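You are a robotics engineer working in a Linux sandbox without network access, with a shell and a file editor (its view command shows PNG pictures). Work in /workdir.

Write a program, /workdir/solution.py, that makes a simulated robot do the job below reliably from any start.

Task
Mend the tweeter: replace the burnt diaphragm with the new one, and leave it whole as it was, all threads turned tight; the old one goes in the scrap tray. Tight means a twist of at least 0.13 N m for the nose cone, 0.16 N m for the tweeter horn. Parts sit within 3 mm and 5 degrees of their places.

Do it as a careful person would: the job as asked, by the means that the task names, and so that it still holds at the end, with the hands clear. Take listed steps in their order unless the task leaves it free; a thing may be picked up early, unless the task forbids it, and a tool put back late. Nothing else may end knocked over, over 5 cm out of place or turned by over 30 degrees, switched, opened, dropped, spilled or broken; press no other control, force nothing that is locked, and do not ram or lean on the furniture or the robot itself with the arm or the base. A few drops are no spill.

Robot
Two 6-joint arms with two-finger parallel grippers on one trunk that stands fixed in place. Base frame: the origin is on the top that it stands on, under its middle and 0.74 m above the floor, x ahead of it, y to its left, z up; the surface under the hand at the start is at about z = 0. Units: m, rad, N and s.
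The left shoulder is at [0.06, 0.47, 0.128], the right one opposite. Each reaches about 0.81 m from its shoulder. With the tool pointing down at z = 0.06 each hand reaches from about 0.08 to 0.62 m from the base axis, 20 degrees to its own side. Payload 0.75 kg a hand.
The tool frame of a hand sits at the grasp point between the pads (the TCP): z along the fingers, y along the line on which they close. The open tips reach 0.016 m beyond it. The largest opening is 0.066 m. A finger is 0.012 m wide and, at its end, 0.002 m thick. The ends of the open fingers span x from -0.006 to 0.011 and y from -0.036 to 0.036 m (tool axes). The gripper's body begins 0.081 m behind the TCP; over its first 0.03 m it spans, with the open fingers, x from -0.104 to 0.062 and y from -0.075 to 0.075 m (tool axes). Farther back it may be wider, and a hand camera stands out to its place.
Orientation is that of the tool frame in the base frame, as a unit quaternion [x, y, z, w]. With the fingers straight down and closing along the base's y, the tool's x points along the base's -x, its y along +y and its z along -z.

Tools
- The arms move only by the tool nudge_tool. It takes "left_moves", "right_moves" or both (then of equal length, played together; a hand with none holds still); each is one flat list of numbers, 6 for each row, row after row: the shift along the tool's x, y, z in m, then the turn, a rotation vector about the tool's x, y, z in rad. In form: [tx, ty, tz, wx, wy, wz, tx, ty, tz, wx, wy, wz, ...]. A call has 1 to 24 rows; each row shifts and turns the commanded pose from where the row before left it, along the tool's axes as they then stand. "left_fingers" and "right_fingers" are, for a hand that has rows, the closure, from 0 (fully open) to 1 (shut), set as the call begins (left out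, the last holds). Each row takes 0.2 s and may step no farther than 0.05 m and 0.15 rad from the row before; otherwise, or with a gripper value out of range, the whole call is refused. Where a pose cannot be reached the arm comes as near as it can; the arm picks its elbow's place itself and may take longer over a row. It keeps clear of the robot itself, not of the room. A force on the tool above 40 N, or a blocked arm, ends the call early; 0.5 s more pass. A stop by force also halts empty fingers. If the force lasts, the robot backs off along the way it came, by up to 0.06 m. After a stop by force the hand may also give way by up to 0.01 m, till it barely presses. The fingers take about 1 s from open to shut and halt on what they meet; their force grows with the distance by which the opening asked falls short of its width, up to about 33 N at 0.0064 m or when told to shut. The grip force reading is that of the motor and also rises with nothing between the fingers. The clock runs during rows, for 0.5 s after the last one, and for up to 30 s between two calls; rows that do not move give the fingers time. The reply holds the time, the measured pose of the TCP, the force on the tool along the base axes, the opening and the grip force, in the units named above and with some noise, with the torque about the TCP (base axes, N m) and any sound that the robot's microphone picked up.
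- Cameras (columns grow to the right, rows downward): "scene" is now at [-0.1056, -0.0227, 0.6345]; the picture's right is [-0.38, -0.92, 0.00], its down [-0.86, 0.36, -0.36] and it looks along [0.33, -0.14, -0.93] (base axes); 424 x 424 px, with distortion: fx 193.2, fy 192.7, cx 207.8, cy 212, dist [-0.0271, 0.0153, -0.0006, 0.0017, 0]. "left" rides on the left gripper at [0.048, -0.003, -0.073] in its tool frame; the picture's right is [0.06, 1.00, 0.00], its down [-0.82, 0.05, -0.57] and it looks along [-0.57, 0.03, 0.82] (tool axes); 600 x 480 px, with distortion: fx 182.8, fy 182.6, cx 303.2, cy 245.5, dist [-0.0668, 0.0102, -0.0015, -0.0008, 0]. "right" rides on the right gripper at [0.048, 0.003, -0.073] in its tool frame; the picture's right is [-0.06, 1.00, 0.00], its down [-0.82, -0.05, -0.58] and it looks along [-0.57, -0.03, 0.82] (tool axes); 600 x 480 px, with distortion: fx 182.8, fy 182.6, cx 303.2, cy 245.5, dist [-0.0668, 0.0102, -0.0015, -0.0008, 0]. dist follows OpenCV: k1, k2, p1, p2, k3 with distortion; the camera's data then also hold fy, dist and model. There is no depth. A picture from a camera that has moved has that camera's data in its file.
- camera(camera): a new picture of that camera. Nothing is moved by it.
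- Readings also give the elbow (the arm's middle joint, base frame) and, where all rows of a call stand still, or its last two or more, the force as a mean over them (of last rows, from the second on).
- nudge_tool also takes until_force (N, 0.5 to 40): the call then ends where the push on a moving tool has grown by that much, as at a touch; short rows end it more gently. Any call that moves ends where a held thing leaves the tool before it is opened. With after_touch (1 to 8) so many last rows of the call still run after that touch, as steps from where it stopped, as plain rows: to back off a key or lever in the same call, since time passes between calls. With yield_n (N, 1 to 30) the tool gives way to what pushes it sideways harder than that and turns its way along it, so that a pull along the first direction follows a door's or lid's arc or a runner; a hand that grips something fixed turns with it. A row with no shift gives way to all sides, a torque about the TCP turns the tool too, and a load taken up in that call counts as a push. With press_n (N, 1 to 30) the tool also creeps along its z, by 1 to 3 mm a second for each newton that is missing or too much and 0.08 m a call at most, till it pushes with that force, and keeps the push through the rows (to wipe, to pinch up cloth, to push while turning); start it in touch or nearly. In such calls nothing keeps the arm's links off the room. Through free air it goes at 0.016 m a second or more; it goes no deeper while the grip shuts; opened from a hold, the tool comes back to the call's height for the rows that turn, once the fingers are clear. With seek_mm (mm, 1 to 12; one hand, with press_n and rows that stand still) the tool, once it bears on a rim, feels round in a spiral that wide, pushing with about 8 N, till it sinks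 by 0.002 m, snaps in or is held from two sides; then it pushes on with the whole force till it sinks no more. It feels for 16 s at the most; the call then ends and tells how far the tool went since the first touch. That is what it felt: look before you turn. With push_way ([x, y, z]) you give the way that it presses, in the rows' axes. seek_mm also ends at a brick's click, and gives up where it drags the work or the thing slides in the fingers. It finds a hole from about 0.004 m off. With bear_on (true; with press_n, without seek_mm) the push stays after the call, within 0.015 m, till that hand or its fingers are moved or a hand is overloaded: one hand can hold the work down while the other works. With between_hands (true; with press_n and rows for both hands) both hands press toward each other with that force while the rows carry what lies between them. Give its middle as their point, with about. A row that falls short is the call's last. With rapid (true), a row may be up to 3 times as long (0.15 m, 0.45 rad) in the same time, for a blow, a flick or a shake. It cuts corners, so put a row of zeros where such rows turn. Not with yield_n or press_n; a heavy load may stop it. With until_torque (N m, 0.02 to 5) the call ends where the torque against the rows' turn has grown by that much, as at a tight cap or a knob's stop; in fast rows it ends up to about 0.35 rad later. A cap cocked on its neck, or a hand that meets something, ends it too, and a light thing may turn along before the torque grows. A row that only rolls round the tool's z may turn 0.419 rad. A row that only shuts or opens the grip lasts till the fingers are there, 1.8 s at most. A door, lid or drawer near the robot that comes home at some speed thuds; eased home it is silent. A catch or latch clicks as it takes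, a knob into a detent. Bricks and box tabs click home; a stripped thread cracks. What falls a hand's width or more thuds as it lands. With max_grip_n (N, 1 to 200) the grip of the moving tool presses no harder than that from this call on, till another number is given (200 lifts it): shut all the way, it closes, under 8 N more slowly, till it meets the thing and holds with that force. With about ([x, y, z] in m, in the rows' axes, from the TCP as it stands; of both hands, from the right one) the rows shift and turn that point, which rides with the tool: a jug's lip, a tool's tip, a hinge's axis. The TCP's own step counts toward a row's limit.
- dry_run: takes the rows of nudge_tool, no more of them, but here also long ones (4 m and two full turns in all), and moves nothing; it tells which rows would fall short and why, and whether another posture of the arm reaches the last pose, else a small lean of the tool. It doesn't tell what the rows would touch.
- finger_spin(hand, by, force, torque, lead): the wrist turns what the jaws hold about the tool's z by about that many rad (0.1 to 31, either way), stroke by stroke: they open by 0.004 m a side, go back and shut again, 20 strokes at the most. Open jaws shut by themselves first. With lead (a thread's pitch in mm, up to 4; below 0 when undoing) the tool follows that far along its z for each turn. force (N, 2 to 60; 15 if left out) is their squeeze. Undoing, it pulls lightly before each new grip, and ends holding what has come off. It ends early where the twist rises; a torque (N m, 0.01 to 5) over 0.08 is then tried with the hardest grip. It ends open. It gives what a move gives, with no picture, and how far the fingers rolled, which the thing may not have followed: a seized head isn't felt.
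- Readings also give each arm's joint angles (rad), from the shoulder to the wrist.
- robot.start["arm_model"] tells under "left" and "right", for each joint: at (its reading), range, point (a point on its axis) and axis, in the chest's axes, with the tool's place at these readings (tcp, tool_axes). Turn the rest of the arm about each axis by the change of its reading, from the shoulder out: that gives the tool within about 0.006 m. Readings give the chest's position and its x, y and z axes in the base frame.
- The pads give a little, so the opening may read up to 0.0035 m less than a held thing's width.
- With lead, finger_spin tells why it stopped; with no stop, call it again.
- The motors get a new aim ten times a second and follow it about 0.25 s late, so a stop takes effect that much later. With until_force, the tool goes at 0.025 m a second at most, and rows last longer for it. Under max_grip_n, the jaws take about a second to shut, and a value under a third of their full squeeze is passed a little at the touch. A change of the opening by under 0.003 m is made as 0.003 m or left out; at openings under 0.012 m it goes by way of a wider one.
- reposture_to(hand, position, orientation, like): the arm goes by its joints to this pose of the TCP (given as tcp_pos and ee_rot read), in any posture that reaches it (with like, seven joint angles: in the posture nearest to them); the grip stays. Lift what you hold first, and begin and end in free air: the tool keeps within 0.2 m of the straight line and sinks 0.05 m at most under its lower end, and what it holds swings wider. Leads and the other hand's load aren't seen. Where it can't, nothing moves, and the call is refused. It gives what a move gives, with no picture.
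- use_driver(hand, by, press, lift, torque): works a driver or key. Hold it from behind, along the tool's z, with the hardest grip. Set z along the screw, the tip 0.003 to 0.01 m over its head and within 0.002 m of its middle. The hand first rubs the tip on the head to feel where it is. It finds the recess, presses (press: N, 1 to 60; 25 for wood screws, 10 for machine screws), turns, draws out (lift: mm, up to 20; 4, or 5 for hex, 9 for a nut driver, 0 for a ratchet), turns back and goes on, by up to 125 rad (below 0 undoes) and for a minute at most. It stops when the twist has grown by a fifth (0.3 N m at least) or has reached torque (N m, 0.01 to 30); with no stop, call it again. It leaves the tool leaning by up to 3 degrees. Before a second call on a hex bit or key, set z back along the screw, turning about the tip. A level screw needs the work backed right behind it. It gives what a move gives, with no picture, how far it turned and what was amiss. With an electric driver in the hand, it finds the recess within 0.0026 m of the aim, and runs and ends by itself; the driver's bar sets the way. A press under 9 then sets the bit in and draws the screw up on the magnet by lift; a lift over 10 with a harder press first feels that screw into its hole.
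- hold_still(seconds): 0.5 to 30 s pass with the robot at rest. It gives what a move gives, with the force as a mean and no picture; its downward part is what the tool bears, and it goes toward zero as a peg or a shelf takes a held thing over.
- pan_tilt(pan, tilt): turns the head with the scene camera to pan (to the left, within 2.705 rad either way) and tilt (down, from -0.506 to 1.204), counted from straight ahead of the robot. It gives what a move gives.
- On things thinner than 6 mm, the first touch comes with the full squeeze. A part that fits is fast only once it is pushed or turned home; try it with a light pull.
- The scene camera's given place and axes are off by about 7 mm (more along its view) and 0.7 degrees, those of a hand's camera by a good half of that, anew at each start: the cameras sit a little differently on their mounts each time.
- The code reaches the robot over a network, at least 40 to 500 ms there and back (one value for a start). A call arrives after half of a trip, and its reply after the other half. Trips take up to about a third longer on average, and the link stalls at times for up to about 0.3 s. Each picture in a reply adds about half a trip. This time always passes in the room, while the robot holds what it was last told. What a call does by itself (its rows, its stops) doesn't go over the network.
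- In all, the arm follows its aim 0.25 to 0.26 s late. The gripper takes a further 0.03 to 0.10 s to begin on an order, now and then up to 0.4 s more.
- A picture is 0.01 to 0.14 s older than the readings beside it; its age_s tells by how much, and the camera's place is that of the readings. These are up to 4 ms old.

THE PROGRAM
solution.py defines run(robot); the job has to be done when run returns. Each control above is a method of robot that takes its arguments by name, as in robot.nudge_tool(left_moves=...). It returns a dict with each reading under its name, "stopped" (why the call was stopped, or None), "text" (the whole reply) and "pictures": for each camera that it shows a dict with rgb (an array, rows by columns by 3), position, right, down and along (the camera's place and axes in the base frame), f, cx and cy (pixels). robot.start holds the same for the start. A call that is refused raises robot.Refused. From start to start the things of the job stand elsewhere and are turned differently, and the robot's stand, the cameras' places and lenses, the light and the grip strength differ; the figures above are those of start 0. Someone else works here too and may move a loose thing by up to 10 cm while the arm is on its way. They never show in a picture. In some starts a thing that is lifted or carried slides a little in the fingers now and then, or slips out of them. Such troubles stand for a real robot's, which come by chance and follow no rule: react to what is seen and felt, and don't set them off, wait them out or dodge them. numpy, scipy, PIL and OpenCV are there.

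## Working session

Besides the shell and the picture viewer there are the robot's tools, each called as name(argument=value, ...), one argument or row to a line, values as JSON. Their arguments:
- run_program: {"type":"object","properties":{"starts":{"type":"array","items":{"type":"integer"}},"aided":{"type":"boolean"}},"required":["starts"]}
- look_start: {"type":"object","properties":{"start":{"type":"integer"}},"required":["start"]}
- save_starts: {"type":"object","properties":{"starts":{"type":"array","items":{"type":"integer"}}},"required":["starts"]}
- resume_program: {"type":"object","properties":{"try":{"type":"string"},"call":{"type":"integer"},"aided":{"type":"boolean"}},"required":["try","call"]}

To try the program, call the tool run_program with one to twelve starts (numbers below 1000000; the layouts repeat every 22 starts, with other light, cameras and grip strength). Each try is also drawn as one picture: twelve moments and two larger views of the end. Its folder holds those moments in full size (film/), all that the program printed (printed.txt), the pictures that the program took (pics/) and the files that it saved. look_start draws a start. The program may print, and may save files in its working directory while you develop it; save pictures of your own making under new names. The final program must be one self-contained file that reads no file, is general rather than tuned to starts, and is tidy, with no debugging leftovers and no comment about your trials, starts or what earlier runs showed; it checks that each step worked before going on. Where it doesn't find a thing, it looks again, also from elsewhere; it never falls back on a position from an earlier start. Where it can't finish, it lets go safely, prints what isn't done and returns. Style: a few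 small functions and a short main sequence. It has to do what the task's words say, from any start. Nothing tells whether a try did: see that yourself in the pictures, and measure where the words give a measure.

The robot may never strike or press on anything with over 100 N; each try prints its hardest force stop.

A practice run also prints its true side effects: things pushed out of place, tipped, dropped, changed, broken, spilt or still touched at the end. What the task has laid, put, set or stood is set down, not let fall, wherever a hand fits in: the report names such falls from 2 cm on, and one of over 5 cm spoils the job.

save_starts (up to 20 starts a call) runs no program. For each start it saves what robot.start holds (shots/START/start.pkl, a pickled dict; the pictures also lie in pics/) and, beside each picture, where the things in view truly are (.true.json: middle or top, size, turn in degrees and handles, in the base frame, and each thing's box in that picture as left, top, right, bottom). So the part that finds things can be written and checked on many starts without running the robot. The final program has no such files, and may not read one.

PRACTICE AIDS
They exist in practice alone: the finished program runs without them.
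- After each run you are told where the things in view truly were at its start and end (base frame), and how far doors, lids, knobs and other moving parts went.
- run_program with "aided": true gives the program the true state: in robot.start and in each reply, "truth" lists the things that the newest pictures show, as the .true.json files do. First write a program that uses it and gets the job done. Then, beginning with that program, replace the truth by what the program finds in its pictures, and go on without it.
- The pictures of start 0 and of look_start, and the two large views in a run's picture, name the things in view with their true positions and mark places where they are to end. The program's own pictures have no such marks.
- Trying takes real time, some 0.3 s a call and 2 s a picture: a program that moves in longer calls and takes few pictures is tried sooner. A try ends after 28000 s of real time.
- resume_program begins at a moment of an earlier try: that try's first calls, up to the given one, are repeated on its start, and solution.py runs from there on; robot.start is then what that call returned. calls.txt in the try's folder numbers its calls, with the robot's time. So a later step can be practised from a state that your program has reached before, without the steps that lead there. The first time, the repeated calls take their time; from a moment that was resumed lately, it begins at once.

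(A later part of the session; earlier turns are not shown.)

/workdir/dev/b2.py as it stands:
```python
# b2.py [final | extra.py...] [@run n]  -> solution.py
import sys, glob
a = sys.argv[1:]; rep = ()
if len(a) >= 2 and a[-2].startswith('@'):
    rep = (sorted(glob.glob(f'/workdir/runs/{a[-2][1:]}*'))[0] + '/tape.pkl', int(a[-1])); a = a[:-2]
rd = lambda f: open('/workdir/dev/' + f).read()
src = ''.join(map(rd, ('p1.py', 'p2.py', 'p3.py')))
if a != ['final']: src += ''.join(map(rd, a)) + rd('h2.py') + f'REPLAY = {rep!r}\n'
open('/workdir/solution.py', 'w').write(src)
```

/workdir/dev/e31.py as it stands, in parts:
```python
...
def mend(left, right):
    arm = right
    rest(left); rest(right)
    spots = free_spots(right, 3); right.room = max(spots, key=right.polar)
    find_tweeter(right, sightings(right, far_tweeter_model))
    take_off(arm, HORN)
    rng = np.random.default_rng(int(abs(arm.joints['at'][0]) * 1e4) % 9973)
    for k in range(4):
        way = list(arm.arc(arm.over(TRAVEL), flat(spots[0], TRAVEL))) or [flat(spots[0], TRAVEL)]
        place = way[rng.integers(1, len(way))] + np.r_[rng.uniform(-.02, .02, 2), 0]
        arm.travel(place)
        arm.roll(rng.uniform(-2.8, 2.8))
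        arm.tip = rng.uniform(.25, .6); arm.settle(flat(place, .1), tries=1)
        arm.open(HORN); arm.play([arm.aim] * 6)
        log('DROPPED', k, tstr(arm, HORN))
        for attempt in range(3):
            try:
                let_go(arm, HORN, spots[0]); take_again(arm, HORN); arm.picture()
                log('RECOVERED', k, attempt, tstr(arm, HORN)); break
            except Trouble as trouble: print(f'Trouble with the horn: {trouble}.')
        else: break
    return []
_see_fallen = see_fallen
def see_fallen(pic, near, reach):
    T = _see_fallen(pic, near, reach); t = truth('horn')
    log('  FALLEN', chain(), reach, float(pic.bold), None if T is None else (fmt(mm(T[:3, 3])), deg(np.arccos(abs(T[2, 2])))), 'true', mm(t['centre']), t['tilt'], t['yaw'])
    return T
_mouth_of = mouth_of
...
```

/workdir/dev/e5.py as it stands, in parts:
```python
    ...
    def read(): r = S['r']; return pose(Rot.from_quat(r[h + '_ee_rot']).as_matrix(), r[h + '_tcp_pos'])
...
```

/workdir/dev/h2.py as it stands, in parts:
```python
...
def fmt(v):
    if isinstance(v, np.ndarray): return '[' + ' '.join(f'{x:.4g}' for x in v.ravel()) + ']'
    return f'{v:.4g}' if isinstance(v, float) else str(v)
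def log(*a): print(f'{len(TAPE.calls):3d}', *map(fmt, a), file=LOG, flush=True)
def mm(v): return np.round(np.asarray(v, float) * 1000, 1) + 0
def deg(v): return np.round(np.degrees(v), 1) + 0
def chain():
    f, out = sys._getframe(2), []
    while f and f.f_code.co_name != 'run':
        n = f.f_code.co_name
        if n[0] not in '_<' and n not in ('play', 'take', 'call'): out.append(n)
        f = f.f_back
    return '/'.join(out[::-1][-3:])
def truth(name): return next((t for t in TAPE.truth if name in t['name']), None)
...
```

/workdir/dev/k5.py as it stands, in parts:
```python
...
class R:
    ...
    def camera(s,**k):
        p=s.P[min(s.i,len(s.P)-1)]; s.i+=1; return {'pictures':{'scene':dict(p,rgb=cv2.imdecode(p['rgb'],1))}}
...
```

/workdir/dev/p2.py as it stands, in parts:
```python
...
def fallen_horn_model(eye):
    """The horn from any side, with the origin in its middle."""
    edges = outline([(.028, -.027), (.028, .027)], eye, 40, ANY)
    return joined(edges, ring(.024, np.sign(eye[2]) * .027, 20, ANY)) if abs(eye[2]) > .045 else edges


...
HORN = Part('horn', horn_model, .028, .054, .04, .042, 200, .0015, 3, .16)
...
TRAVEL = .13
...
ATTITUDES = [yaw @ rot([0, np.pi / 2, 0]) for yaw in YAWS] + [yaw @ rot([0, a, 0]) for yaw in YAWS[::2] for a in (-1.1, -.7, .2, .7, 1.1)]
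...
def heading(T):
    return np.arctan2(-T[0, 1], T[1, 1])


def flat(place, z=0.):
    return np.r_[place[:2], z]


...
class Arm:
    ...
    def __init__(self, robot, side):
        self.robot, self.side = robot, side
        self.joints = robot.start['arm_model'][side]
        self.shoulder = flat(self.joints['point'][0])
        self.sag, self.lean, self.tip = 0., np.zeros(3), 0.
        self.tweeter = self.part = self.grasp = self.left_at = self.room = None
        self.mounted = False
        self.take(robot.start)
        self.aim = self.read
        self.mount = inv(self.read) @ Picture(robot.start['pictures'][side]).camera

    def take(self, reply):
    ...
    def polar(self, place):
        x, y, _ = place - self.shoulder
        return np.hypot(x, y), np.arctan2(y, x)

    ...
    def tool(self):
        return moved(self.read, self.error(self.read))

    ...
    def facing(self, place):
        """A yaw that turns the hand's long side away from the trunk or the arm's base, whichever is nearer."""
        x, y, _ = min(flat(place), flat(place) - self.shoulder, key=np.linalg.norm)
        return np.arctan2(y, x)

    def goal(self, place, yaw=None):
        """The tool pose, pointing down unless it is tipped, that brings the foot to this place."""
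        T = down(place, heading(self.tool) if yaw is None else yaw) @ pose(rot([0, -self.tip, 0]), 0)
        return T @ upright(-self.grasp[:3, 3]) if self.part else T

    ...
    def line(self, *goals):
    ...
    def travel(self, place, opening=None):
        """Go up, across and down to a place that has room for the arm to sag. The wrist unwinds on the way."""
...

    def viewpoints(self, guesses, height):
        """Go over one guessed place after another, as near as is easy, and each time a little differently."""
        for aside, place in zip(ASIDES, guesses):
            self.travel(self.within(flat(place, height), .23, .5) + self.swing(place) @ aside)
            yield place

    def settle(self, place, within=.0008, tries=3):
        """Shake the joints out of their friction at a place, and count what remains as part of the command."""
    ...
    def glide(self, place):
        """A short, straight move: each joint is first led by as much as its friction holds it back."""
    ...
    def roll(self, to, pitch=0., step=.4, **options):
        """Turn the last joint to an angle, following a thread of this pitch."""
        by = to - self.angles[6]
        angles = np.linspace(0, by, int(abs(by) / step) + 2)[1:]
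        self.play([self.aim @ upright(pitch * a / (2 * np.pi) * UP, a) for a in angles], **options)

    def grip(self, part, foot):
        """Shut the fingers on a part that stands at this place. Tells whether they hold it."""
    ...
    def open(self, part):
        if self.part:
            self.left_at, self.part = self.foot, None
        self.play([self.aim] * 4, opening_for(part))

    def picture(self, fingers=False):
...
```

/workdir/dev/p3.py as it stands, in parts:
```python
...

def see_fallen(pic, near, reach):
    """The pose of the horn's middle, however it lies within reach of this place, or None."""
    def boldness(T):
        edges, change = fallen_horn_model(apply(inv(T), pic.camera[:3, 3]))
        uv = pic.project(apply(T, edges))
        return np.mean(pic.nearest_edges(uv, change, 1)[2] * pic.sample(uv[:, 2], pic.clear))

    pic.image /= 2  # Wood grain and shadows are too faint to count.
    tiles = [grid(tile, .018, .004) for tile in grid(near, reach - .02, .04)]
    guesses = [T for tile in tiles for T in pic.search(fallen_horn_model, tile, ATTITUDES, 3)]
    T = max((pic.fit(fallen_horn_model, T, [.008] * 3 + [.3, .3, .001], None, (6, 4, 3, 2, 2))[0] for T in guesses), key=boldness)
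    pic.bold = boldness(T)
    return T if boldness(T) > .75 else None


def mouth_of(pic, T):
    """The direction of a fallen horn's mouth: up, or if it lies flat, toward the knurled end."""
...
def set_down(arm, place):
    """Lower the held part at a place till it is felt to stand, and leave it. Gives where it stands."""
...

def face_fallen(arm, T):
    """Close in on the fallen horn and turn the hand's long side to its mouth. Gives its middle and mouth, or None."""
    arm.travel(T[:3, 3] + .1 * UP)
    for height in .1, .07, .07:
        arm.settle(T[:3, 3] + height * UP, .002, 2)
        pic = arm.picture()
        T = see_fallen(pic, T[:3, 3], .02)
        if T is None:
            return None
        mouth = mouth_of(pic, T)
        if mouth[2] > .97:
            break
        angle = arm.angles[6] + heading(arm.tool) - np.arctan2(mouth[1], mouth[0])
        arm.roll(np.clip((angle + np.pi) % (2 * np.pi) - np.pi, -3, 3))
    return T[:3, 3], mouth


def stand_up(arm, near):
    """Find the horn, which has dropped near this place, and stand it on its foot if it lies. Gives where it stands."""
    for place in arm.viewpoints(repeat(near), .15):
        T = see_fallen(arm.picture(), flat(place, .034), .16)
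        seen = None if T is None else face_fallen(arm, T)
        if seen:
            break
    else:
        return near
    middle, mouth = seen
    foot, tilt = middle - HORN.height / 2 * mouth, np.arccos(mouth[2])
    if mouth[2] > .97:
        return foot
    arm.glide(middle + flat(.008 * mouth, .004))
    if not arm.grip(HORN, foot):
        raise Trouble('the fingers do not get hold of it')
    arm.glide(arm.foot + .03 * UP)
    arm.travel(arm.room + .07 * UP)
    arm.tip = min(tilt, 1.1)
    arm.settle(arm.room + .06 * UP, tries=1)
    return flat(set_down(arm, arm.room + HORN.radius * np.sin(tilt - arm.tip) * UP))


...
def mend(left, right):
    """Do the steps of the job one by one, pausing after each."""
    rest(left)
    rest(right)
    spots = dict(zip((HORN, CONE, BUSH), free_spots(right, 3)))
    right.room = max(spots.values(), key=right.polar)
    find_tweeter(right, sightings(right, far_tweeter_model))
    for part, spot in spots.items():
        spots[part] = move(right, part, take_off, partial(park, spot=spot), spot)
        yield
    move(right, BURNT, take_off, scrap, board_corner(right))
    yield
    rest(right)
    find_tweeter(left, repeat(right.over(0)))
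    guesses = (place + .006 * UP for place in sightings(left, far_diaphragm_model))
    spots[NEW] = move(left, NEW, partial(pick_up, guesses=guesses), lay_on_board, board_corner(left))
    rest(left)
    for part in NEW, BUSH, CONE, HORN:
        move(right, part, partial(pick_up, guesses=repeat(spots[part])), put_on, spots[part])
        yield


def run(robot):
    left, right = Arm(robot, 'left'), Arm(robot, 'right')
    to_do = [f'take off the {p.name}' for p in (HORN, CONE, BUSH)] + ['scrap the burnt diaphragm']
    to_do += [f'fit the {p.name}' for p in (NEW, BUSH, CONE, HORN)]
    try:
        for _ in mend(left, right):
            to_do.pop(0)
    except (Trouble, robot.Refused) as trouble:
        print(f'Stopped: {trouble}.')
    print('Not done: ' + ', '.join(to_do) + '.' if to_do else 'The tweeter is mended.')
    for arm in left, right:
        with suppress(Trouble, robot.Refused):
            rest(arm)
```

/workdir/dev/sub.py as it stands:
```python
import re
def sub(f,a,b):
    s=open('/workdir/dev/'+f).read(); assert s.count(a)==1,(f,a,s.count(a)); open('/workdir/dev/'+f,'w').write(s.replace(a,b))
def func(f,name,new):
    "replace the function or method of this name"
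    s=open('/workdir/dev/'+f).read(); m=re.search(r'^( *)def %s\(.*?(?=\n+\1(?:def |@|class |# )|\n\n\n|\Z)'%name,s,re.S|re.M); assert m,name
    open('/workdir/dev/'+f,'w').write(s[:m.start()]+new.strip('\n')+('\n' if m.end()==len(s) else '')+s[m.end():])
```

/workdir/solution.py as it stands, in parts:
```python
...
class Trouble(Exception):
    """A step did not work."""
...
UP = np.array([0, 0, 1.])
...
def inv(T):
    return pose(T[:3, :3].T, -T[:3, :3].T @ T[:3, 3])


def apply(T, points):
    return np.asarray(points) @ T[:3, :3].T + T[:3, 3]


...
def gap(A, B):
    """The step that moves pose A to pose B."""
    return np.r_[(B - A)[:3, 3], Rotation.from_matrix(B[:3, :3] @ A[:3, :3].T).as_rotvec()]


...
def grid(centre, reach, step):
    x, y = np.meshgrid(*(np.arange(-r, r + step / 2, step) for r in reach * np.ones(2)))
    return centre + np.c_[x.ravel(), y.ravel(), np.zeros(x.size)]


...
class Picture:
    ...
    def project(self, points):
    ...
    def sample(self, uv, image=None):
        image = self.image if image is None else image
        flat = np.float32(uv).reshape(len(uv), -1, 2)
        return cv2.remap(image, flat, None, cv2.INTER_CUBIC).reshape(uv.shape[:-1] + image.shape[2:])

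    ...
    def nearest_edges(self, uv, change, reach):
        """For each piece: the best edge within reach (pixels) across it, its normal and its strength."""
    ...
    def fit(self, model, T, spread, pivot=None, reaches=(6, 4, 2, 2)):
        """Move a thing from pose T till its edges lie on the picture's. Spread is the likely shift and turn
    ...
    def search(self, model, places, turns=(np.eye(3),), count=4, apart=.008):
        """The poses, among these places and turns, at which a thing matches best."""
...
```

```bash
cd /workdir/dev; python3 - <<'EOF'
from sub import *
func('p2.py','play','''
    def call(self, tool, **arguments):
        try:
            self.take(tool(**arguments))
        except self.robot.Refused as refusal:
            self.aim = self.read
            raise Trouble(refusal) from None
        if self.part and (self.width < 2 * self.part.radius - .008 or 'left the tool' in str(self.stopped)):
            self.left_at, self.part = self.foot, None
            raise Trouble('it has slipped out of the fingers')
        if self.stopped and 'torque' not in self.stopped:
            raise Trouble(self.stopped)

    def play(self, poses, opening=None, **options):
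        if opening is not None:
            options[self.side + '_fingers'] = float(np.clip(1 - opening / .066, 0, 1))
        for first in range(0, len(poses), 24):
            rows = []
            for T in poses[first:first + 24]:
                rows += gap(np.eye(4), inv(self.aim) @ T).tolist()
                self.aim = T
            self.call(self.robot.nudge_tool, **{self.side + '_moves': rows}, **options)
            if self.stopped:
                return
''')
sub('p2.py',"""        self.tip = 0.
        start, end""","""        if self.tip:
            self.tip_to(0.)
        start, end""")
sub('p2.py','''    def viewpoints(self''','''    def tip_to(self, angle):
        """Rise and tip the fingers outward. This goes by the joints, as the wrist passes through its straight posture."""
        high = flat(self.foot, .16)
        self.play(self.line(self.goal(high)))
        self.tip = angle
        self.aim = self.line(self.goal(high, self.facing(high)))[-1]
        self.call(self.robot.reposture_to, hand=self.side, position=self.aim[:3, 3].tolist(),
                  orientation=Rotation.from_matrix(self.aim[:3, :3]).as_quat().tolist(), like=list(self.angles))

    def viewpoints(self''')
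func('p3.py','see_fallen','''
def boldness(pic, T):
    """The share of a fallen horn's edges that show more boldly than wood grain or a shadow."""
    edges, change = fallen_horn_model(apply(inv(T), pic.camera[:3, 3]))
    uv = pic.project(apply(T, edges))
    return np.mean(pic.nearest_edges(uv, change, 1)[2] * pic.sample(uv[:, 2], pic.clear))


def see_fallen(pic, near, reach):
    """The poses that a fallen horn's middle may have within reach of this place, the likeliest first."""
    pic.image /= 2
    tiles = [grid(tile, .018, .004) for tile in grid(near, reach - .02, .04)]
    guesses = [T for tile in tiles for T in pic.search(fallen_horn_model, tile, ATTITUDES, 3)]
    fits = [pic.fit(fallen_horn_model, T, [.008] * 3 + [.3, .3, .001], None, (6, 4, 3, 2, 2))[0] for T in guesses]
    return sorted((T for T in fits if boldness(pic, T) > .7), key=lambda T: -boldness(pic, T))
''')
func('p3.py','face_fallen','''
def find_fallen(arm, near):
    """The pose of a fallen horn near this place on which two views agree, or None."""
    earlier = []
    for place in arm.viewpoints(repeat(near), .15):
        poses = see_fallen(arm.picture(), flat(place, .034), .16)
        for T in poses:
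            if any(np.linalg.norm((T - other)[:3, 3]) < .01 and abs(T[:3, 2] @ other[:3, 2]) > .95 for other in earlier):
                return T
        earlier += poses


def face_fallen(arm, T):
    """Close in on a fallen horn and turn the hand's long side to its mouth. Gives its middle and its mouth."""
    arm.travel(T[:3, 3] + .1 * UP)
    for height in .1, .07, .07:
        arm.settle(T[:3, 3] + height * UP, .002, 2)
        pic = arm.picture()
        T = (see_fallen(pic, T[:3, 3], .02) + [T])[0]
        mouth = mouth_of(pic, T)
        if mouth[2] > .97:
            break
        angle = arm.angles[6] + heading(arm.tool) - np.arctan2(mouth[1], mouth[0])
        arm.roll(np.clip((angle + np.pi) % (2 * np.pi) - np.pi, -3, 3))
    return T[:3, 3], mouth
''')
func('p3.py','stand_up','''
def stand_up(arm, near):
    """Find the horn, which has dropped near this place, and stand it on its foot if it lies. Gives where it stands."""
    T = find_fallen(arm, near)
    if T is None:
        return near
    middle, mouth = face_fallen(arm, T)
    foot, tilt = middle - HORN.height / 2 * mouth, np.arccos(mouth[2])
    if mouth[2] > .97:
        return foot
    arm.glide(middle + flat(.012 * mouth, .004))
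    if not arm.grip(HORN, foot):
        raise Trouble('the fingers do not get hold of it')
    arm.glide(arm.foot + .03 * UP)
    arm.travel(flat(arm.room, TRAVEL))
    if tilt > .55:
        arm.tip_to(1.1)
    return flat(set_down(arm, flat(arm.room, HORN.radius * np.sin(abs(tilt - arm.tip)))))
''')
sub('p3.py',"right.room = max(spots.values(), key=right.polar)","right.room = min(spots.values(), key=lambda spot: abs(right.polar(spot)[0] - .4))")
sub('p3.py',"""    except (Trouble, robot.Refused) as trouble:""","""    except (Trouble, robot.Refused) as trouble:""")
sub('e31.py',"right.room = max(spots, key=right.polar)","right.room = min(spots, key=lambda spot: abs(right.polar(spot)[0] - .4))")
sub('e31.py',"""    T = _see_fallen(pic, near, reach); t = truth('horn')
    log('  FALLEN', chain(), reach, float(pic.bold), None if T is None else (fmt(mm(T[:3, 3])), deg(np.arccos(abs(T[2, 2])))), 'true', mm(t['centre']), t['tilt'], t['yaw'])
    return T""","""    P = _see_fallen(pic, near, reach); t = truth('horn'); Q = []
    for T in P:
        if all(np.linalg.norm((T - U)[:3, 3]) > .012 for U in Q): Q.append(T)
    log('  FALLEN', reach, *[f"{boldness(pic, T):.2f} {fmt(np.round(mm(T[:3, 3])))} t{np.degrees(np.arccos(abs(T[2, 2]))):.0f};" for T in Q[:3]], 'true', mm(t['centre']), t['tilt'], t['yaw'])
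    return P""")
sub('e31.py',"""        arm.tip = rng.uniform(.25, .6); arm.settle(flat(place, .1), tries=1)
        arm.open(HORN); arm.play([arm.aim] * 6)
""","""        arm.tip = rng.uniform(.25, .5); arm.play(arm.line(arm.goal(flat(place, .11))))
        arm.open(HORN); arm.play([arm.aim] * 6); arm.tip = 0.
""")
EOF
cd ..; grep -n "def call" -B2 -A3 dev/h2.py | head; python3 dev/b2.py e31.py; python3 -c "import ast;ast.parse(open('solution.py').read())"
```

```text
42-        s.start = unpack(s.first, 0); s.truth = s.start.get('truth', []); s.t0 = time.time()
43-    def __getattr__(s, name):
44:        def call(**kw):
45-            i = len(s.calls)
46-            if i < s.n:
47-                was, kw0, r = pickle.load(s.src)
```

run_program(
  starts=[2,9,13,18],
  aided=true,
)

```text
start 2: the program ran to its end; ended at 639 s after 195 calls; force stops 0; side effects: none; picture: runs/030_start2/film.png
truly, at the start (base frame, m): tweeter magnet middle [0.151, -0.031, 0.037], turned -84.0 degrees; new diaphragm middle [0.219, 0.165, 0.016], turned 16.0 degrees; nose cone middle [0.151, -0.031, 0.082], turned -84.0 degrees; tweeter horn middle [0.151, -0.031, 0.067], turned -84.0 degrees; scrap top [0.136, -0.223, 0.004], turned -108.0 degrees; tweeter leaflet middle [0.388, 0.024, 0.133], turned -89.0 degrees; peg board middle [0.171, 0.253, 0.008], turned -94.0 degrees; scrap tray middle [0.136, -0.223, 0.014], turned -108.0 degrees
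truly, at the end (base frame, m): tweeter magnet middle [0.149, -0.033, 0.037], turned -82.0 degrees; new diaphragm middle [0.219, 0.165, 0.016], turned 16.0 degrees; brass bush middle [0.149, -0.033, 0.06], turned -82.0 degrees; nose cone middle [0.149, -0.033, 0.082], turned -82.0 degrees; tweeter horn middle [0.396, -0.258, 0.028], turned -127.0 degrees; burnt diaphragm middle [0.149, -0.033, 0.047], turned -82.0 degrees; scrap top [0.112, -0.21, 0.004], turned -106.0 degrees; blue t-shirt middle [0.367, 0.528, 0.044], its own corners (two of the hem, then the upper outer ends) [[0.359, 0.622, 0.003], [0.386, 0.518, 0.002], [0.239, 0.609, 0.012], [0.427, 0.597, 0.001]], the middle of its top edge [0.336, 0.418, 0.005], 12% lying open; peg board middle [0.171, 0.253, 0.008], turned -94.0 degrees; scrap tray middle [0.112, -0.21, 0.014], turned -106.0 degrees
Trouble with the horn: the fingers do not get hold of it.
Trouble with the horn: it could not be picked up.
Trouble with the horn: it could not be picked up.
Not done: take off the horn, take off the nose cone, take off the bush, scrap the burnt diaphragm, fit the new diaphragm, fit the bush, fit the nose cone, fit the horn.

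start 9: the program ran to its end; ended at 793 s after 307 calls; force stops 0; side effects: none; picture: runs/030_start9/film.png
truly, at the start (base frame, m): tweeter magnet middle [0.157, -0.09, 0.037], turned -126.0 degrees; new diaphragm middle [0.102, 0.172, 0.016], turned -159.0 degrees; brass bush middle [0.157, -0.09, 0.06], turned -126.0 degrees; nose cone middle [0.157, -0.09, 0.082], turned -126.0 degrees; tweeter horn middle [0.157, -0.09, 0.067], turned -126.0 degrees; burnt diaphragm middle [0.157, -0.09, 0.047], turned -126.0 degrees; scrap top [0.123, -0.29, 0.004], turned -115.0 degrees; tweeter leaflet middle [0.403, -0.141, 0.133], turned -88.0 degrees; peg board middle [0.158, 0.199, 0.008], turned -57.0 degrees; scrap tray middle [0.123, -0.29, 0.014], turned -115.0 degrees
truly, at the end (base frame, m): tweeter magnet middle [0.157, -0.091, 0.037], turned -126.0 degrees; new diaphragm middle [0.102, 0.172, 0.016], turned -159.0 degrees; brass bush middle [0.157, -0.091, 0.06], turned -126.0 degrees; nose cone middle [0.157, -0.091, 0.082], turned -126.0 degrees; tweeter horn middle [0.46, -0.521, 0.027], turned -103.0 degrees; burnt diaphragm middle [0.157, -0.091, 0.047], turned -126.0 degrees; scrap top [0.088, -0.281, 0.004], turned -97.0 degrees; blue t-shirt middle [0.368, 0.428, 0.044], its own corners (two of the hem, then the upper outer ends) [[0.36, 0.522, 0.003], [0.386, 0.418, 0.002], [0.239, 0.509, 0.012], [0.427, 0.497, 0.001]], the middle of its top edge [0.336, 0.318, 0.005], 12% lying open; peg board middle [0.158, 0.199, 0.008], turned -57.0 degrees; tweeter leaflet middle [0.413, -0.138, 0.133], turned -88.0 degrees; scrap tray middle [0.088, -0.281, 0.014], turned -97.0 degrees
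Trouble with the horn: row 1 steps farther than a row can; nothing moved.
Not done: take off the horn, take off the nose cone, take off the bush, scrap the burnt diaphragm, fit the new diaphragm, fit the bush, fit the nose cone, fit the horn.

start 13: the program ran to its end; ended at 529 s after 193 calls; force stops 0; side effects: none; picture: runs/030_start13/film.png
truly, at the start (base frame, m): tweeter magnet middle [0.16, -0.053, 0.037], turned -82.0 degrees; new diaphragm middle [0.103, 0.13, 0.016], turned -36.0 degrees; nose cone middle [0.16, -0.053, 0.082], turned -82.0 degrees; tweeter horn middle [0.16, -0.053, 0.067], turned -82.0 degrees; scrap top [0.193, -0.274, 0.004], turned -112.0 degrees; tweeter leaflet middle [0.399, -0.068, 0.133], turned -91.0 degrees; peg board middle [0.161, 0.192, 0.008], turned -67.0 degrees; scrap tray middle [0.193, -0.274, 0.014], turned -112.0 degrees; blue t-shirt middle [0.367, 0.428, 0.044], its own corners (two of the hem, then the upper outer ends) [[0.359, 0.522, 0.003], [0.386, 0.418, 0.002], [0.239, 0.509, 0.012], [0.427, 0.497, 0.001]], the middle of its top edge [0.336, 0.318, 0.005], 12% lying open
truly, at the end (base frame, m): tweeter magnet middle [0.159, -0.054, 0.037], turned -81.0 degrees; new diaphragm middle [0.103, 0.13, 0.016], turned -36.0 degrees; brass bush middle [0.159, -0.054, 0.06], turned -81.0 degrees; nose cone middle [0.159, -0.054, 0.082], turned -81.0 degrees; tweeter horn middle [0.356, -0.479, 0.027], turned 24.0 degrees; burnt diaphragm middle [0.159, -0.054, 0.047], turned -81.0 degrees; scrap top [0.193, -0.274, 0.004], turned -112.0 degrees; blue t-shirt middle [0.367, 0.428, 0.044], its own corners (two of the hem, then the upper outer ends) [[0.359, 0.522, 0.003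], [0.386, 0.418, 0.002], [0.239, 0.509, 0.012], [0.427, 0.497, 0.001]], the middle of its top edge [0.336, 0.318, 0.005], 12% lying open; scrap tray middle [0.193, -0.274, 0.014], turned -112.0 degrees; peg board middle [0.161, 0.192, 0.008], turned -67.0 degrees; tweeter leaflet middle [0.399, -0.068, 0.133], turned -91.0 degrees
Trouble with the horn: it found no way there; nothing moved.
Trouble with the horn: it found no way there; nothing moved.
Trouble with the horn: it has slipped out of the fingers.
Not done: take off the horn, take off the nose cone, take off the bush, scrap the burnt diaphragm, fit the new diaphragm, fit the bush, fit the nose cone, fit the horn.

start 18: the program ran to its end; ended at 433 s after 157 calls; force stops 0; side effects: none; picture: runs/030_start18/film.png
truly, at the start (base frame, m): tweeter magnet middle [0.148, 0.011, 0.037], turned -71.0 degrees; new diaphragm middle [0.144, 0.246, 0.016], turned -102.0 degrees; nose cone middle [0.148, 0.011, 0.082], turned -71.0 degrees; tweeter horn middle [0.148, 0.011, 0.067], turned -71.0 degrees; scrap top [0.13, -0.226, 0.004], turned -69.0 degrees; tweeter leaflet middle [0.402, 0.117, 0.133], turned -91.0 degrees; peg board middle [0.135, 0.246, 0.008], turned -91.0 degrees; scrap tray middle [0.13, -0.226, 0.014], turned -69.0 degrees; blue t-shirt middle [0.367, 0.528, 0.044], its own corners (two of the hem, then the upper outer ends) [[0.359, 0.622, 0.003], [0.386, 0.518, 0.002], [0.239, 0.609, 0.012], [0.427, 0.597, 0.001]], the middle of its top edge [0.336, 0.418, 0.005], 12% lying open
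truly, at the end (base frame, m): tweeter magnet middle [0.147, 0.01, 0.037], turned -70.0 degrees; new diaphragm middle [0.144, 0.246, 0.016], turned -102.0 degrees; nose cone middle [0.147, 0.01, 0.082], turned -70.0 degrees; tweeter horn middle [0.387, -0.227, 0.028], turned -56.0 degrees; burnt diaphragm middle [0.147, 0.01, 0.047], turned -70.0 degrees; scrap top [0.127, -0.225, 0.004], turned -70.0 degrees; blue t-shirt middle [0.367, 0.528, 0.044], its own corners (two of the hem, then the upper outer ends) [[0.359, 0.622, 0.003], [0.386, 0.518, 0.002], [0.239, 0.609, 0.012], [0.427, 0.597, 0.001]], the middle of its top edge [0.336, 0.418, 0.005], 12% lying open; peg board middle [0.135, 0.246, 0.008], turned -91.0 degrees; tweeter leaflet middle [0.407, 0.117, 0.133], turned -90.0 degrees; scrap tray middle [0.127, -0.225, 0.014], turned -70.0 degrees
Trouble with the horn: it found no way there; nothing moved.
Trouble with the horn: it has slipped out of the fingers.
Trouble with the horn: it found no way there; nothing moved.
Not done: take off the horn, take off the nose cone, take off the bush, scrap the burnt diaphragm, fit the new diaphragm, fit the bush, fit the nose cone, fit the horn.
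```

```bash
cd /workdir; cat > dev/fl.sh <<'EOF'
# fl.sh RUN : short log of the drop experiment
sed -n '/DROPPED 0/,$p' runs/$1/log.txt | grep -v "FIT\|LOOK" | sed -E 's/ lag \[[^]]*\]//; s/ my-?[0-9]+//; s/; the commanded.*//; s/ Tz \S+//; s/ F \[[^]]*\]//; s/tweeter magnet[^;]*;//; s/ t[0-9]+ r / /; s/\S*\/(\w+\/\w+)/\1/; s/ w ([0-9.]+) \S+/ w\1/' | awk '/FALLEN/ {if ($0 ~ / 0.02 / && last02) next; last02 = ($0 ~ / 0.02 /); print; next} /DROP|RECOV|PRINT Tr|REFUS|STOP|NOTE|tip_to|stand_up\/grip|set_down\/open/ {print}' | cut -c1-${2:-150}
EOF
for s in 2 9 13 18; do echo == $s; bash dev/fl.sh 030_start$s | head -42; done
```

```text
== 2
 61 DROPPED 0 TRUE horn [78 -279 0] y169 t0
 67   FALLEN 0.16 0.92 [237 -319 26] t6; 0.75 [239 -317 15] t11; true [227 -312 27] 0 87
 70   FALLEN 0.16 1.00 [237 -321 29] t5; 0.82 [243 -319 17] t15; 0.70 [331 -183 32] t78; true [227 -312 27] 0 87
 74   FALLEN 0.02 0.87 [238 -319 26] t9; true [227 -312 27] 0 87
 88 RECOVERED 0 0 TRUE horn [77 -278 19] y170 t1
 94 DROPPED 1 TRUE horn [281 -178 1] y315 t90
100   FALLEN 0.16 0.88 [365 -94 27] t38; 0.79 [337 -143 21] t63; 0.75 [336 -125 34] t59; true [430 -211 28] 90 -127
103   FALLEN 0.16 0.92 [375 -89 20] t14; 0.82 [360 -104 30] t42; 0.74 [328 -182 33] t84; true [430 -211 28] 90 -127
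106   FALLEN 0.16 0.91 [364 -103 32] t54; 0.81 [330 -178 33] t78; true [430 -211 28] 90 -127
110   FALLEN 0.02 0.73 [378 -120 38] t85; true [396 -258 28] 90 -127
120 stand_up/grip tcp [214.4 -87.8 40.5] tilt [0.1 -0.4] q6 -2.978 w0 TRUE horn [247 -225 1] y315 t90  
120 PRINT Trouble with the horn: the fingers do not get hold of it.  tweeter horn [396 -258 28] t90;
127   FALLEN 0.16 true [396 -258 28] 90 -127
130   FALLEN 0.16 true [396 -258 28] 90 -127
133   FALLEN 0.16 true [396 -258 28] 90 -127
136   FALLEN 0.16 true [396 -258 28] 90 -127
139   FALLEN 0.16 true [396 -258 28] 90 -127
155 PRINT Trouble with the horn: it could not be picked up.  tweeter horn [396 -258 28] t90;
161   FALLEN 0.16 true [396 -258 28] 90 -127
164   FALLEN 0.16 true [396 -258 28] 90 -127
167   FALLEN 0.16 true [396 -258 28] 90 -127
170   FALLEN 0.16 true [396 -258 28] 90 -127
173   FALLEN 0.16 true [396 -258 28] 90 -127
189 PRINT Trouble with the horn: it could not be picked up.  tweeter horn [396 -258 28] t90;
== 9
 59 DROPPED 0 TRUE horn [16 -175 1] y208 t90
 65   FALLEN 0.16 true [173 -266 28] 90 82
 68   FALLEN 0.16 0.71 [177 -277 39] t88; 0.70 [335 -168 14] t89; true [173 -266 28] 90 82
 71   FALLEN 0.16 0.91 [178 -276 25] t90; 0.79 [361 -268 33] t21; 0.73 [154 -160 3] t79; true [173 -266 28] 90 82
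 74   FALLEN 0.16 0.82 [179 -277 30] t86; true [173 -266 28] 90 82
 78   FALLEN 0.02 true [173 -266 28] 90 82
 87 stand_up/grip tcp [2.3 -172.3 28.6] tilt [-0.5 -0.4] q6 -1.955 w53 TRUE horn [16 -175 1] y208 t90  
 92 stand_up/tip_to foot [310.9 -415.4 151.9] tilt [-1.4 0.3] q6 0.007 w53 TRUE horn [344 -430 127] y32 t92  
 93 stand_up/tip_to foot [311.1 -415.4 146.8] tilt [49.7 -5.7] q6 0.183 w53.4 TRUE horn [325 -427 153] y325 t30  
 94 set_down/settle foot [310.4 -414.1 142.5] tilt [50.3 -5.4] q6 0.239 w53.4 TRUE horn [323 -424 149] y326 t29  NOTE right hand out of reach, approac
100 set_down/open tcp [329.4 -416.9 37.8] tilt [50.8 -6.4] q6 -0.047 w66 TRUE horn [302 -421 0] y318 t0  
103 travel/tip_to tcp [326.5 -419.4 154.1] tilt [50.5 -7.3] q6 -0.469 w66 TRUE horn [302 -421 0] y318 t0  
104 travel/tip_to tcp [326.4 -415.9 151.6] tilt [-1.1 0.3] q6 0.007 w66 TRUE horn [302 -421 0] y318 t0  
113 RECOVERED 0 0 TRUE horn [301 -422 18] y318 t0
118 mend/open tcp [45.7 -174.3 150.4] tilt [16.8 12.8] q6 0.429 w65.6 TRUE horn [118 -128 1] y69 t90  NOTE heard: thud
119 DROPPED 1 TRUE horn [118 -128 1] y69 t90
125   FALLEN 0.16 0.80 [284 -225 24] t89; true [275 -219 28] 90 -57
128   FALLEN 0.16 0.82 [285 -223 13] t89; 0.72 [329 -180 38] t81; true [275 -219 28] 90 -57
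132   FALLEN 0.02 true [275 -219 28] 90 -57
142 stand_up/grip tcp [130.3 -112.2 26.6] tilt [0.8 0.2] q6 0.232 w52.4 TRUE horn [117 -126 1] y70 t90  
147 stand_up/tip_to foot [311.8 -415.1 154.8] tilt [-0.8 0.2] q6 0.009 w52.4 TRUE horn [342 -429 136] y32 t92  
148 stand_up/tip_to foot [309.2 -415 147.1] tilt [49.6 -5.7] q6 0.154 w52.4 TRUE horn [316 -425 154] y324 t30  
149 set_down/settle foot [309.6 -413.4 134.3] tilt [50.2 -5.2] q6 0.173 w52.4 TRUE horn [315 -424 141] y324 t29  NOTE right hand out of reach, approac
157 set_down/open tcp [327.7 -416.9 43.2] tilt [50.8 -4.9] q6 -0.002 w66 TRUE horn [299 -430 0] y324 t0  
160 travel/tip_to tcp [326.4 -416.2 154.9] tilt [50.9 -4.4] q6 0.244 w66 TRUE horn [299 -430 0] y324 t0  
161 travel/tip_to tcp [325.1 -419.4 152.1] tilt [-1.3 -0.1] q6 0.014 w66 TRUE horn [299 -430 0] y324 t0  
174 RECOVERED 1 0 TRUE horn [297 -429 19] y324 t0
179 mend/open tcp [95.4 -254.2 151] tilt [-4.8 24.7] q6 -1.756 w65.6 TRUE horn [95 -220 0] y72 t0  NOTE heard: thud
180 DROPPED 2 TRUE horn [95 -220 0] y72 t0
186   FALLEN 0.16 0.92 [262 -309 28] t27; 0.81 [252 -319 31] t4; 0.79 [377 -262 39] t80; true [252 -311 27] 0 -54
189   FALLEN 0.16 1.00 [257 -315 26] t8; 0.84 [363 -272 52] t47; 0.84 [380 -257 25] t88; true [252 -311 27] 0 -54
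193   FALLEN 0.02 0.77 [261 -317 22] t10; true [252 -311 27] 0 -54
206 RECOVERED 2 0 TRUE horn [95 -221 19] y72 t0
211 mend/open tcp [115.7 -258.5 151.1] tilt [-13.3 20.8] q6 -2.091 w65.6 TRUE horn [73 -192 1] y160 t90  NOTE heard: thud
212 DROPPED 3 TRUE horn [73 -192 1] y160 t90
218   FALLEN 0.16 0.94 [231 -290 28] t89; 0.76 [341 -328 38] t65; 0.73 [358 -327 26] t89; true [230 -283 28] 90 34
221   FALLEN 0.16 0.97 [230 -289 27] t89; 0.91 [365 -263 44] t19; 0.78 [376 -256 33] t31; true [230 -283 28] 90 34
225   FALLEN 0.02 0.92 [236 -292 28] t89; true [230 -283 28] 90 34
234 stand_up/grip tcp [59.3 -177.9 26.7] tilt [-0.7 -0.1] q6 -1.323 w53 TRUE horn [71 -192 1] y160 t90  
239 stand_up/tip_to foot [307.6 -416.6 151.1] tilt [-1.1 0.2] q6 -0.002 w53 TRUE horn [341 -431 126] y29 t91  
240 stand_up/tip_to foot [307.4 -417.6 146.9] tilt [49.6 -6] q6 0.18 w53 TRUE horn [321 -429 153] y24 t29  
241 set_down/settle foot [306.7 -416 140.8] tilt [50.2 -5.6] q6 0.171 w53 TRUE horn [320 -427 148] y25 t28  NOTE right hand out of reach, approached a
== 13
 59 DROPPED 0 TRUE horn [140 -423 0] y101 t0
 65   FALLEN 0.16 0.88 [302 -478 23] t12; true [299 -477 27] 0 20
 68   FALLEN 0.16 1.00 [298 -478 23] t6; 0.73 [304 -471 14] t17; true [299 -477 27] 0 20
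 72   FALLEN 0.02 0.76 [311 -479 15] t28; true [299 -477 27] 0 20
 89 RECOVERED 0 0 TRUE horn [141 -424 21] y101 t0
 94 mend/open tcp [80.9 -309.7 150.4] tilt [14.6 -3.9] q6 0.97 w65.5 TRUE horn [189 -334 1] y160 t90  NOTE heard: thud
 95 DROPPED 1 TRUE horn [189 -334 1] y160 t90
101   FALLEN 0.16 true [348 -388 28] 90 79
104   FALLEN 0.16 0.81 [346 -394 21] t90; true [348 -388 28] 90 79
107   FALLEN 0.16 0.92 [346 -395 20] t90; 0.79 [374 -220 35] t88; 0.76 [378 -232 49] t79; true [348 -388 28] 90 79
111   FALLEN 0.02 0.96 [347 -389 23] t88; true [348 -388 28] 90 79
120 stand_up/grip tcp [197 -329.3 23.7] tilt [-0.5 0.2] q6 0.394 w53.8 TRUE horn [189 -335 1] y160 t90  
124 stand_up/tip_to foot [269 -432.6 153.1] tilt [-1.3 0.2] q6 -0.049 w53.8 TRUE horn [298 -442 132] y169 t90  
125 REFUSED it found no way there; nothing moved
125 PRINT Trouble with the horn: it found no way there; nothing moved.  tweeter horn [457 -496 159] t90;
126 travel/tip_to foot [270.5 -430 167.1] tilt [50.7 -2.5] q6 -0.728 w53.8 TRUE horn [280 -438 173] y97 t27  
127 travel/tip_to foot [265 -430.2 152.3] tilt [-1.4 0.3] q6 -0.035 w53.8 TRUE horn [294 -441 131] y169 t90  
133 set_down/open tcp [226.2 -405.9 11.3] tilt [-0.8 0.3] q6 -0.063 w65.8 TRUE horn [222 -421 1] y173 t90  
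137   FALLEN 0.16 0.94 [380 -465 21] t90; true [380 -464 28] 90 92
140   FALLEN 0.16 0.97 [378 -465 20] t89; true [380 -464 28] 90 92
144   FALLEN 0.02 0.95 [380 -464 22] t90; true [380 -464 28] 90 92
153 stand_up/grip tcp [231.3 -402.6 23.2] tilt [-0.2 0] q6 -0.052 w53.5 TRUE horn [221 -411 1] y173 t90  
157 stand_up/tip_to foot [268 -432.2 153.6] tilt [-1 0] q6 -0.045 w53.5 TRUE horn [297 -442 132] y177 t91  
158 REFUSED it found no way there; nothing moved
158 PRINT Trouble with the horn: it found no way there; nothing moved.  tweeter horn [456 -496 159] t91;
159 travel/tip_to foot [268.9 -431 165.5] tilt [50.5 -2.6] q6 -0.646 w53.8 TRUE horn [280 -438 171] y85 t28  
160 travel/tip_to foot [264 -429.7 152.4] tilt [-1.4 0.1] q6 -0.033 w53.8 TRUE horn [293 -440 130] y179 t91  
166 set_down/open tcp [229.7 -405.2 11.5] tilt [-1 0.4] q6 -0.066 w65.5 TRUE horn [223 -419 1] y172 t90  
170   FALLEN 0.16 0.88 [381 -476 20] t90; true [382 -475 28] 90 92
173   FALLEN 0.16 0.94 [380 -478 19] t90; true [382 -475 28] 90 92
177   FALLEN 0.02 0.92 [381 -476 21] t90; true [382 -475 28] 90 92
186 stand_up/grip tcp [232.9 -414.2 21.3] tilt [-0.3 -0.1] q6 -0.08 w52.6 TRUE horn [222 -423 1] y172 t90  
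187 stand_up/glide foot [196 -414.4 53.2] tilt [0.7 -0.3] q6 -0.072 w0 TRUE horn [198 -425 0] y107 t0 STOP stopped in row 9 (right hand): the held thi
187 PRINT Trouble with the horn: it has slipped out of the fingers.  tweeter horn [357 -479 27] t0;
== 18
 58 DROPPED 0 TRUE horn [97 -266 0] y48 t0
 64   FALLEN 0.16 0.82 [256 -251 31] t27; true [244 -256 27] 0 -22
 67   FALLEN 0.16 1.00 [253 -258 29] t11; 0.78 [258 -245 15] t25; true [244 -256 27] 0 -22
 71   FALLEN 0.02 0.72 [257 -262 26] t28; true [244 -256 27] 0 -22
 80 stand_up/grip tcp [87.2 -261.3 24.9] tilt [0.1 -0.1] q6 2.318 w55 TRUE horn [96 -277 1] y5 t89  
 85 stand_up/tip_to foot [214.5 -244.7 153] tilt [-0.8 -0.5] q6 0.028 w55 TRUE horn [248 -219 154] y122 t88  
 86 REFUSED it found no way there; nothing moved
 86 PRINT Trouble with the horn: it found no way there; nothing moved.  tweeter horn [395 -209 181] t88;
 87 travel/tip_to foot [215.2 -242.4 166.6] tilt [40.4 30.8] q6 0.391 w55 TRUE horn [209 -252 191] y121 t102  
 88 travel/tip_to foot [212.5 -249.9 151.2] tilt [-1 -1] q6 0.031 w55 TRUE horn [246 -224 151] y121 t89  
 97 set_down/open tcp [236.4 -229.4 24.6] tilt [0.1 0] q6 0.049 w65.8 TRUE horn [252 -217 1] y119 t90  
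101   FALLEN 0.16 0.99 [402 -210 30] t90; true [399 -207 28] 90 49
104   FALLEN 0.16 0.97 [403 -209 30] t90; true [399 -207 28] 90 49
108   FALLEN 0.02 0.95 [403 -211 30] t90; true [399 -207 28] 90 49
117 stand_up/grip tcp [241.7 -208 33.3] tilt [0.1 -0.1] q6 -1.74 w54.7 TRUE horn [253 -216 1] y118 t90  
119 stand_up/travel foot [265.2 -234.1 124.8] tilt [-0.6 -0.6] q6 -1.604 w0 TRUE horn [218 -219 1] y125 t90 STOP stopped in row 5 (right hand): the he
119 PRINT Trouble with the horn: it has slipped out of the fingers.  tweeter horn [365 -209 28] t90;
125   FALLEN 0.16 0.96 [368 -214 31] t88; true [365 -209 28] 90 55
128   FALLEN 0.16 true [365 -209 28] 90 55
131   FALLEN 0.16 0.95 [369 -211 31] t89; true [365 -209 28] 90 55
135   FALLEN 0.02 0.97 [370 -213 30] t90; true [365 -209 28] 90 55
144 stand_up/grip tcp [207.1 -210.9 32.5] tilt [0.1 -0.4] q6 -1.775 w54.1 TRUE horn [219 -218 1] y124 t90  
148 stand_up/tip_to foot [217.3 -243.8 153.6] tilt [-0.9 -0.8] q6 0.017 w54.1 TRUE horn [241 -229 123] y16 t91  
149 REFUSED it found no way there; nothing moved
149 PRINT Trouble with the horn: it found no way there; nothing moved.  tweeter horn [388 -219 150] t91;
152 travel/tip_to foot [216.5 -240.6 165.8] tilt [40.1 31.1] q6 0.274 w54.1 TRUE horn [230 -241 164] y2 t28  
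153 travel/tip_to foot [215.6 -248.7 151.4] tilt [-0.9 -0.7] q6 0.031 w53.1 TRUE horn [240 -235 122] y15 t91  
154 rest/travel foot [143.8 -426.6 254] tilt [-1 -0.3] q6 0.031 w66 TRUE horn [240 -237 1] y14 t90  NOTE heard: thud
```

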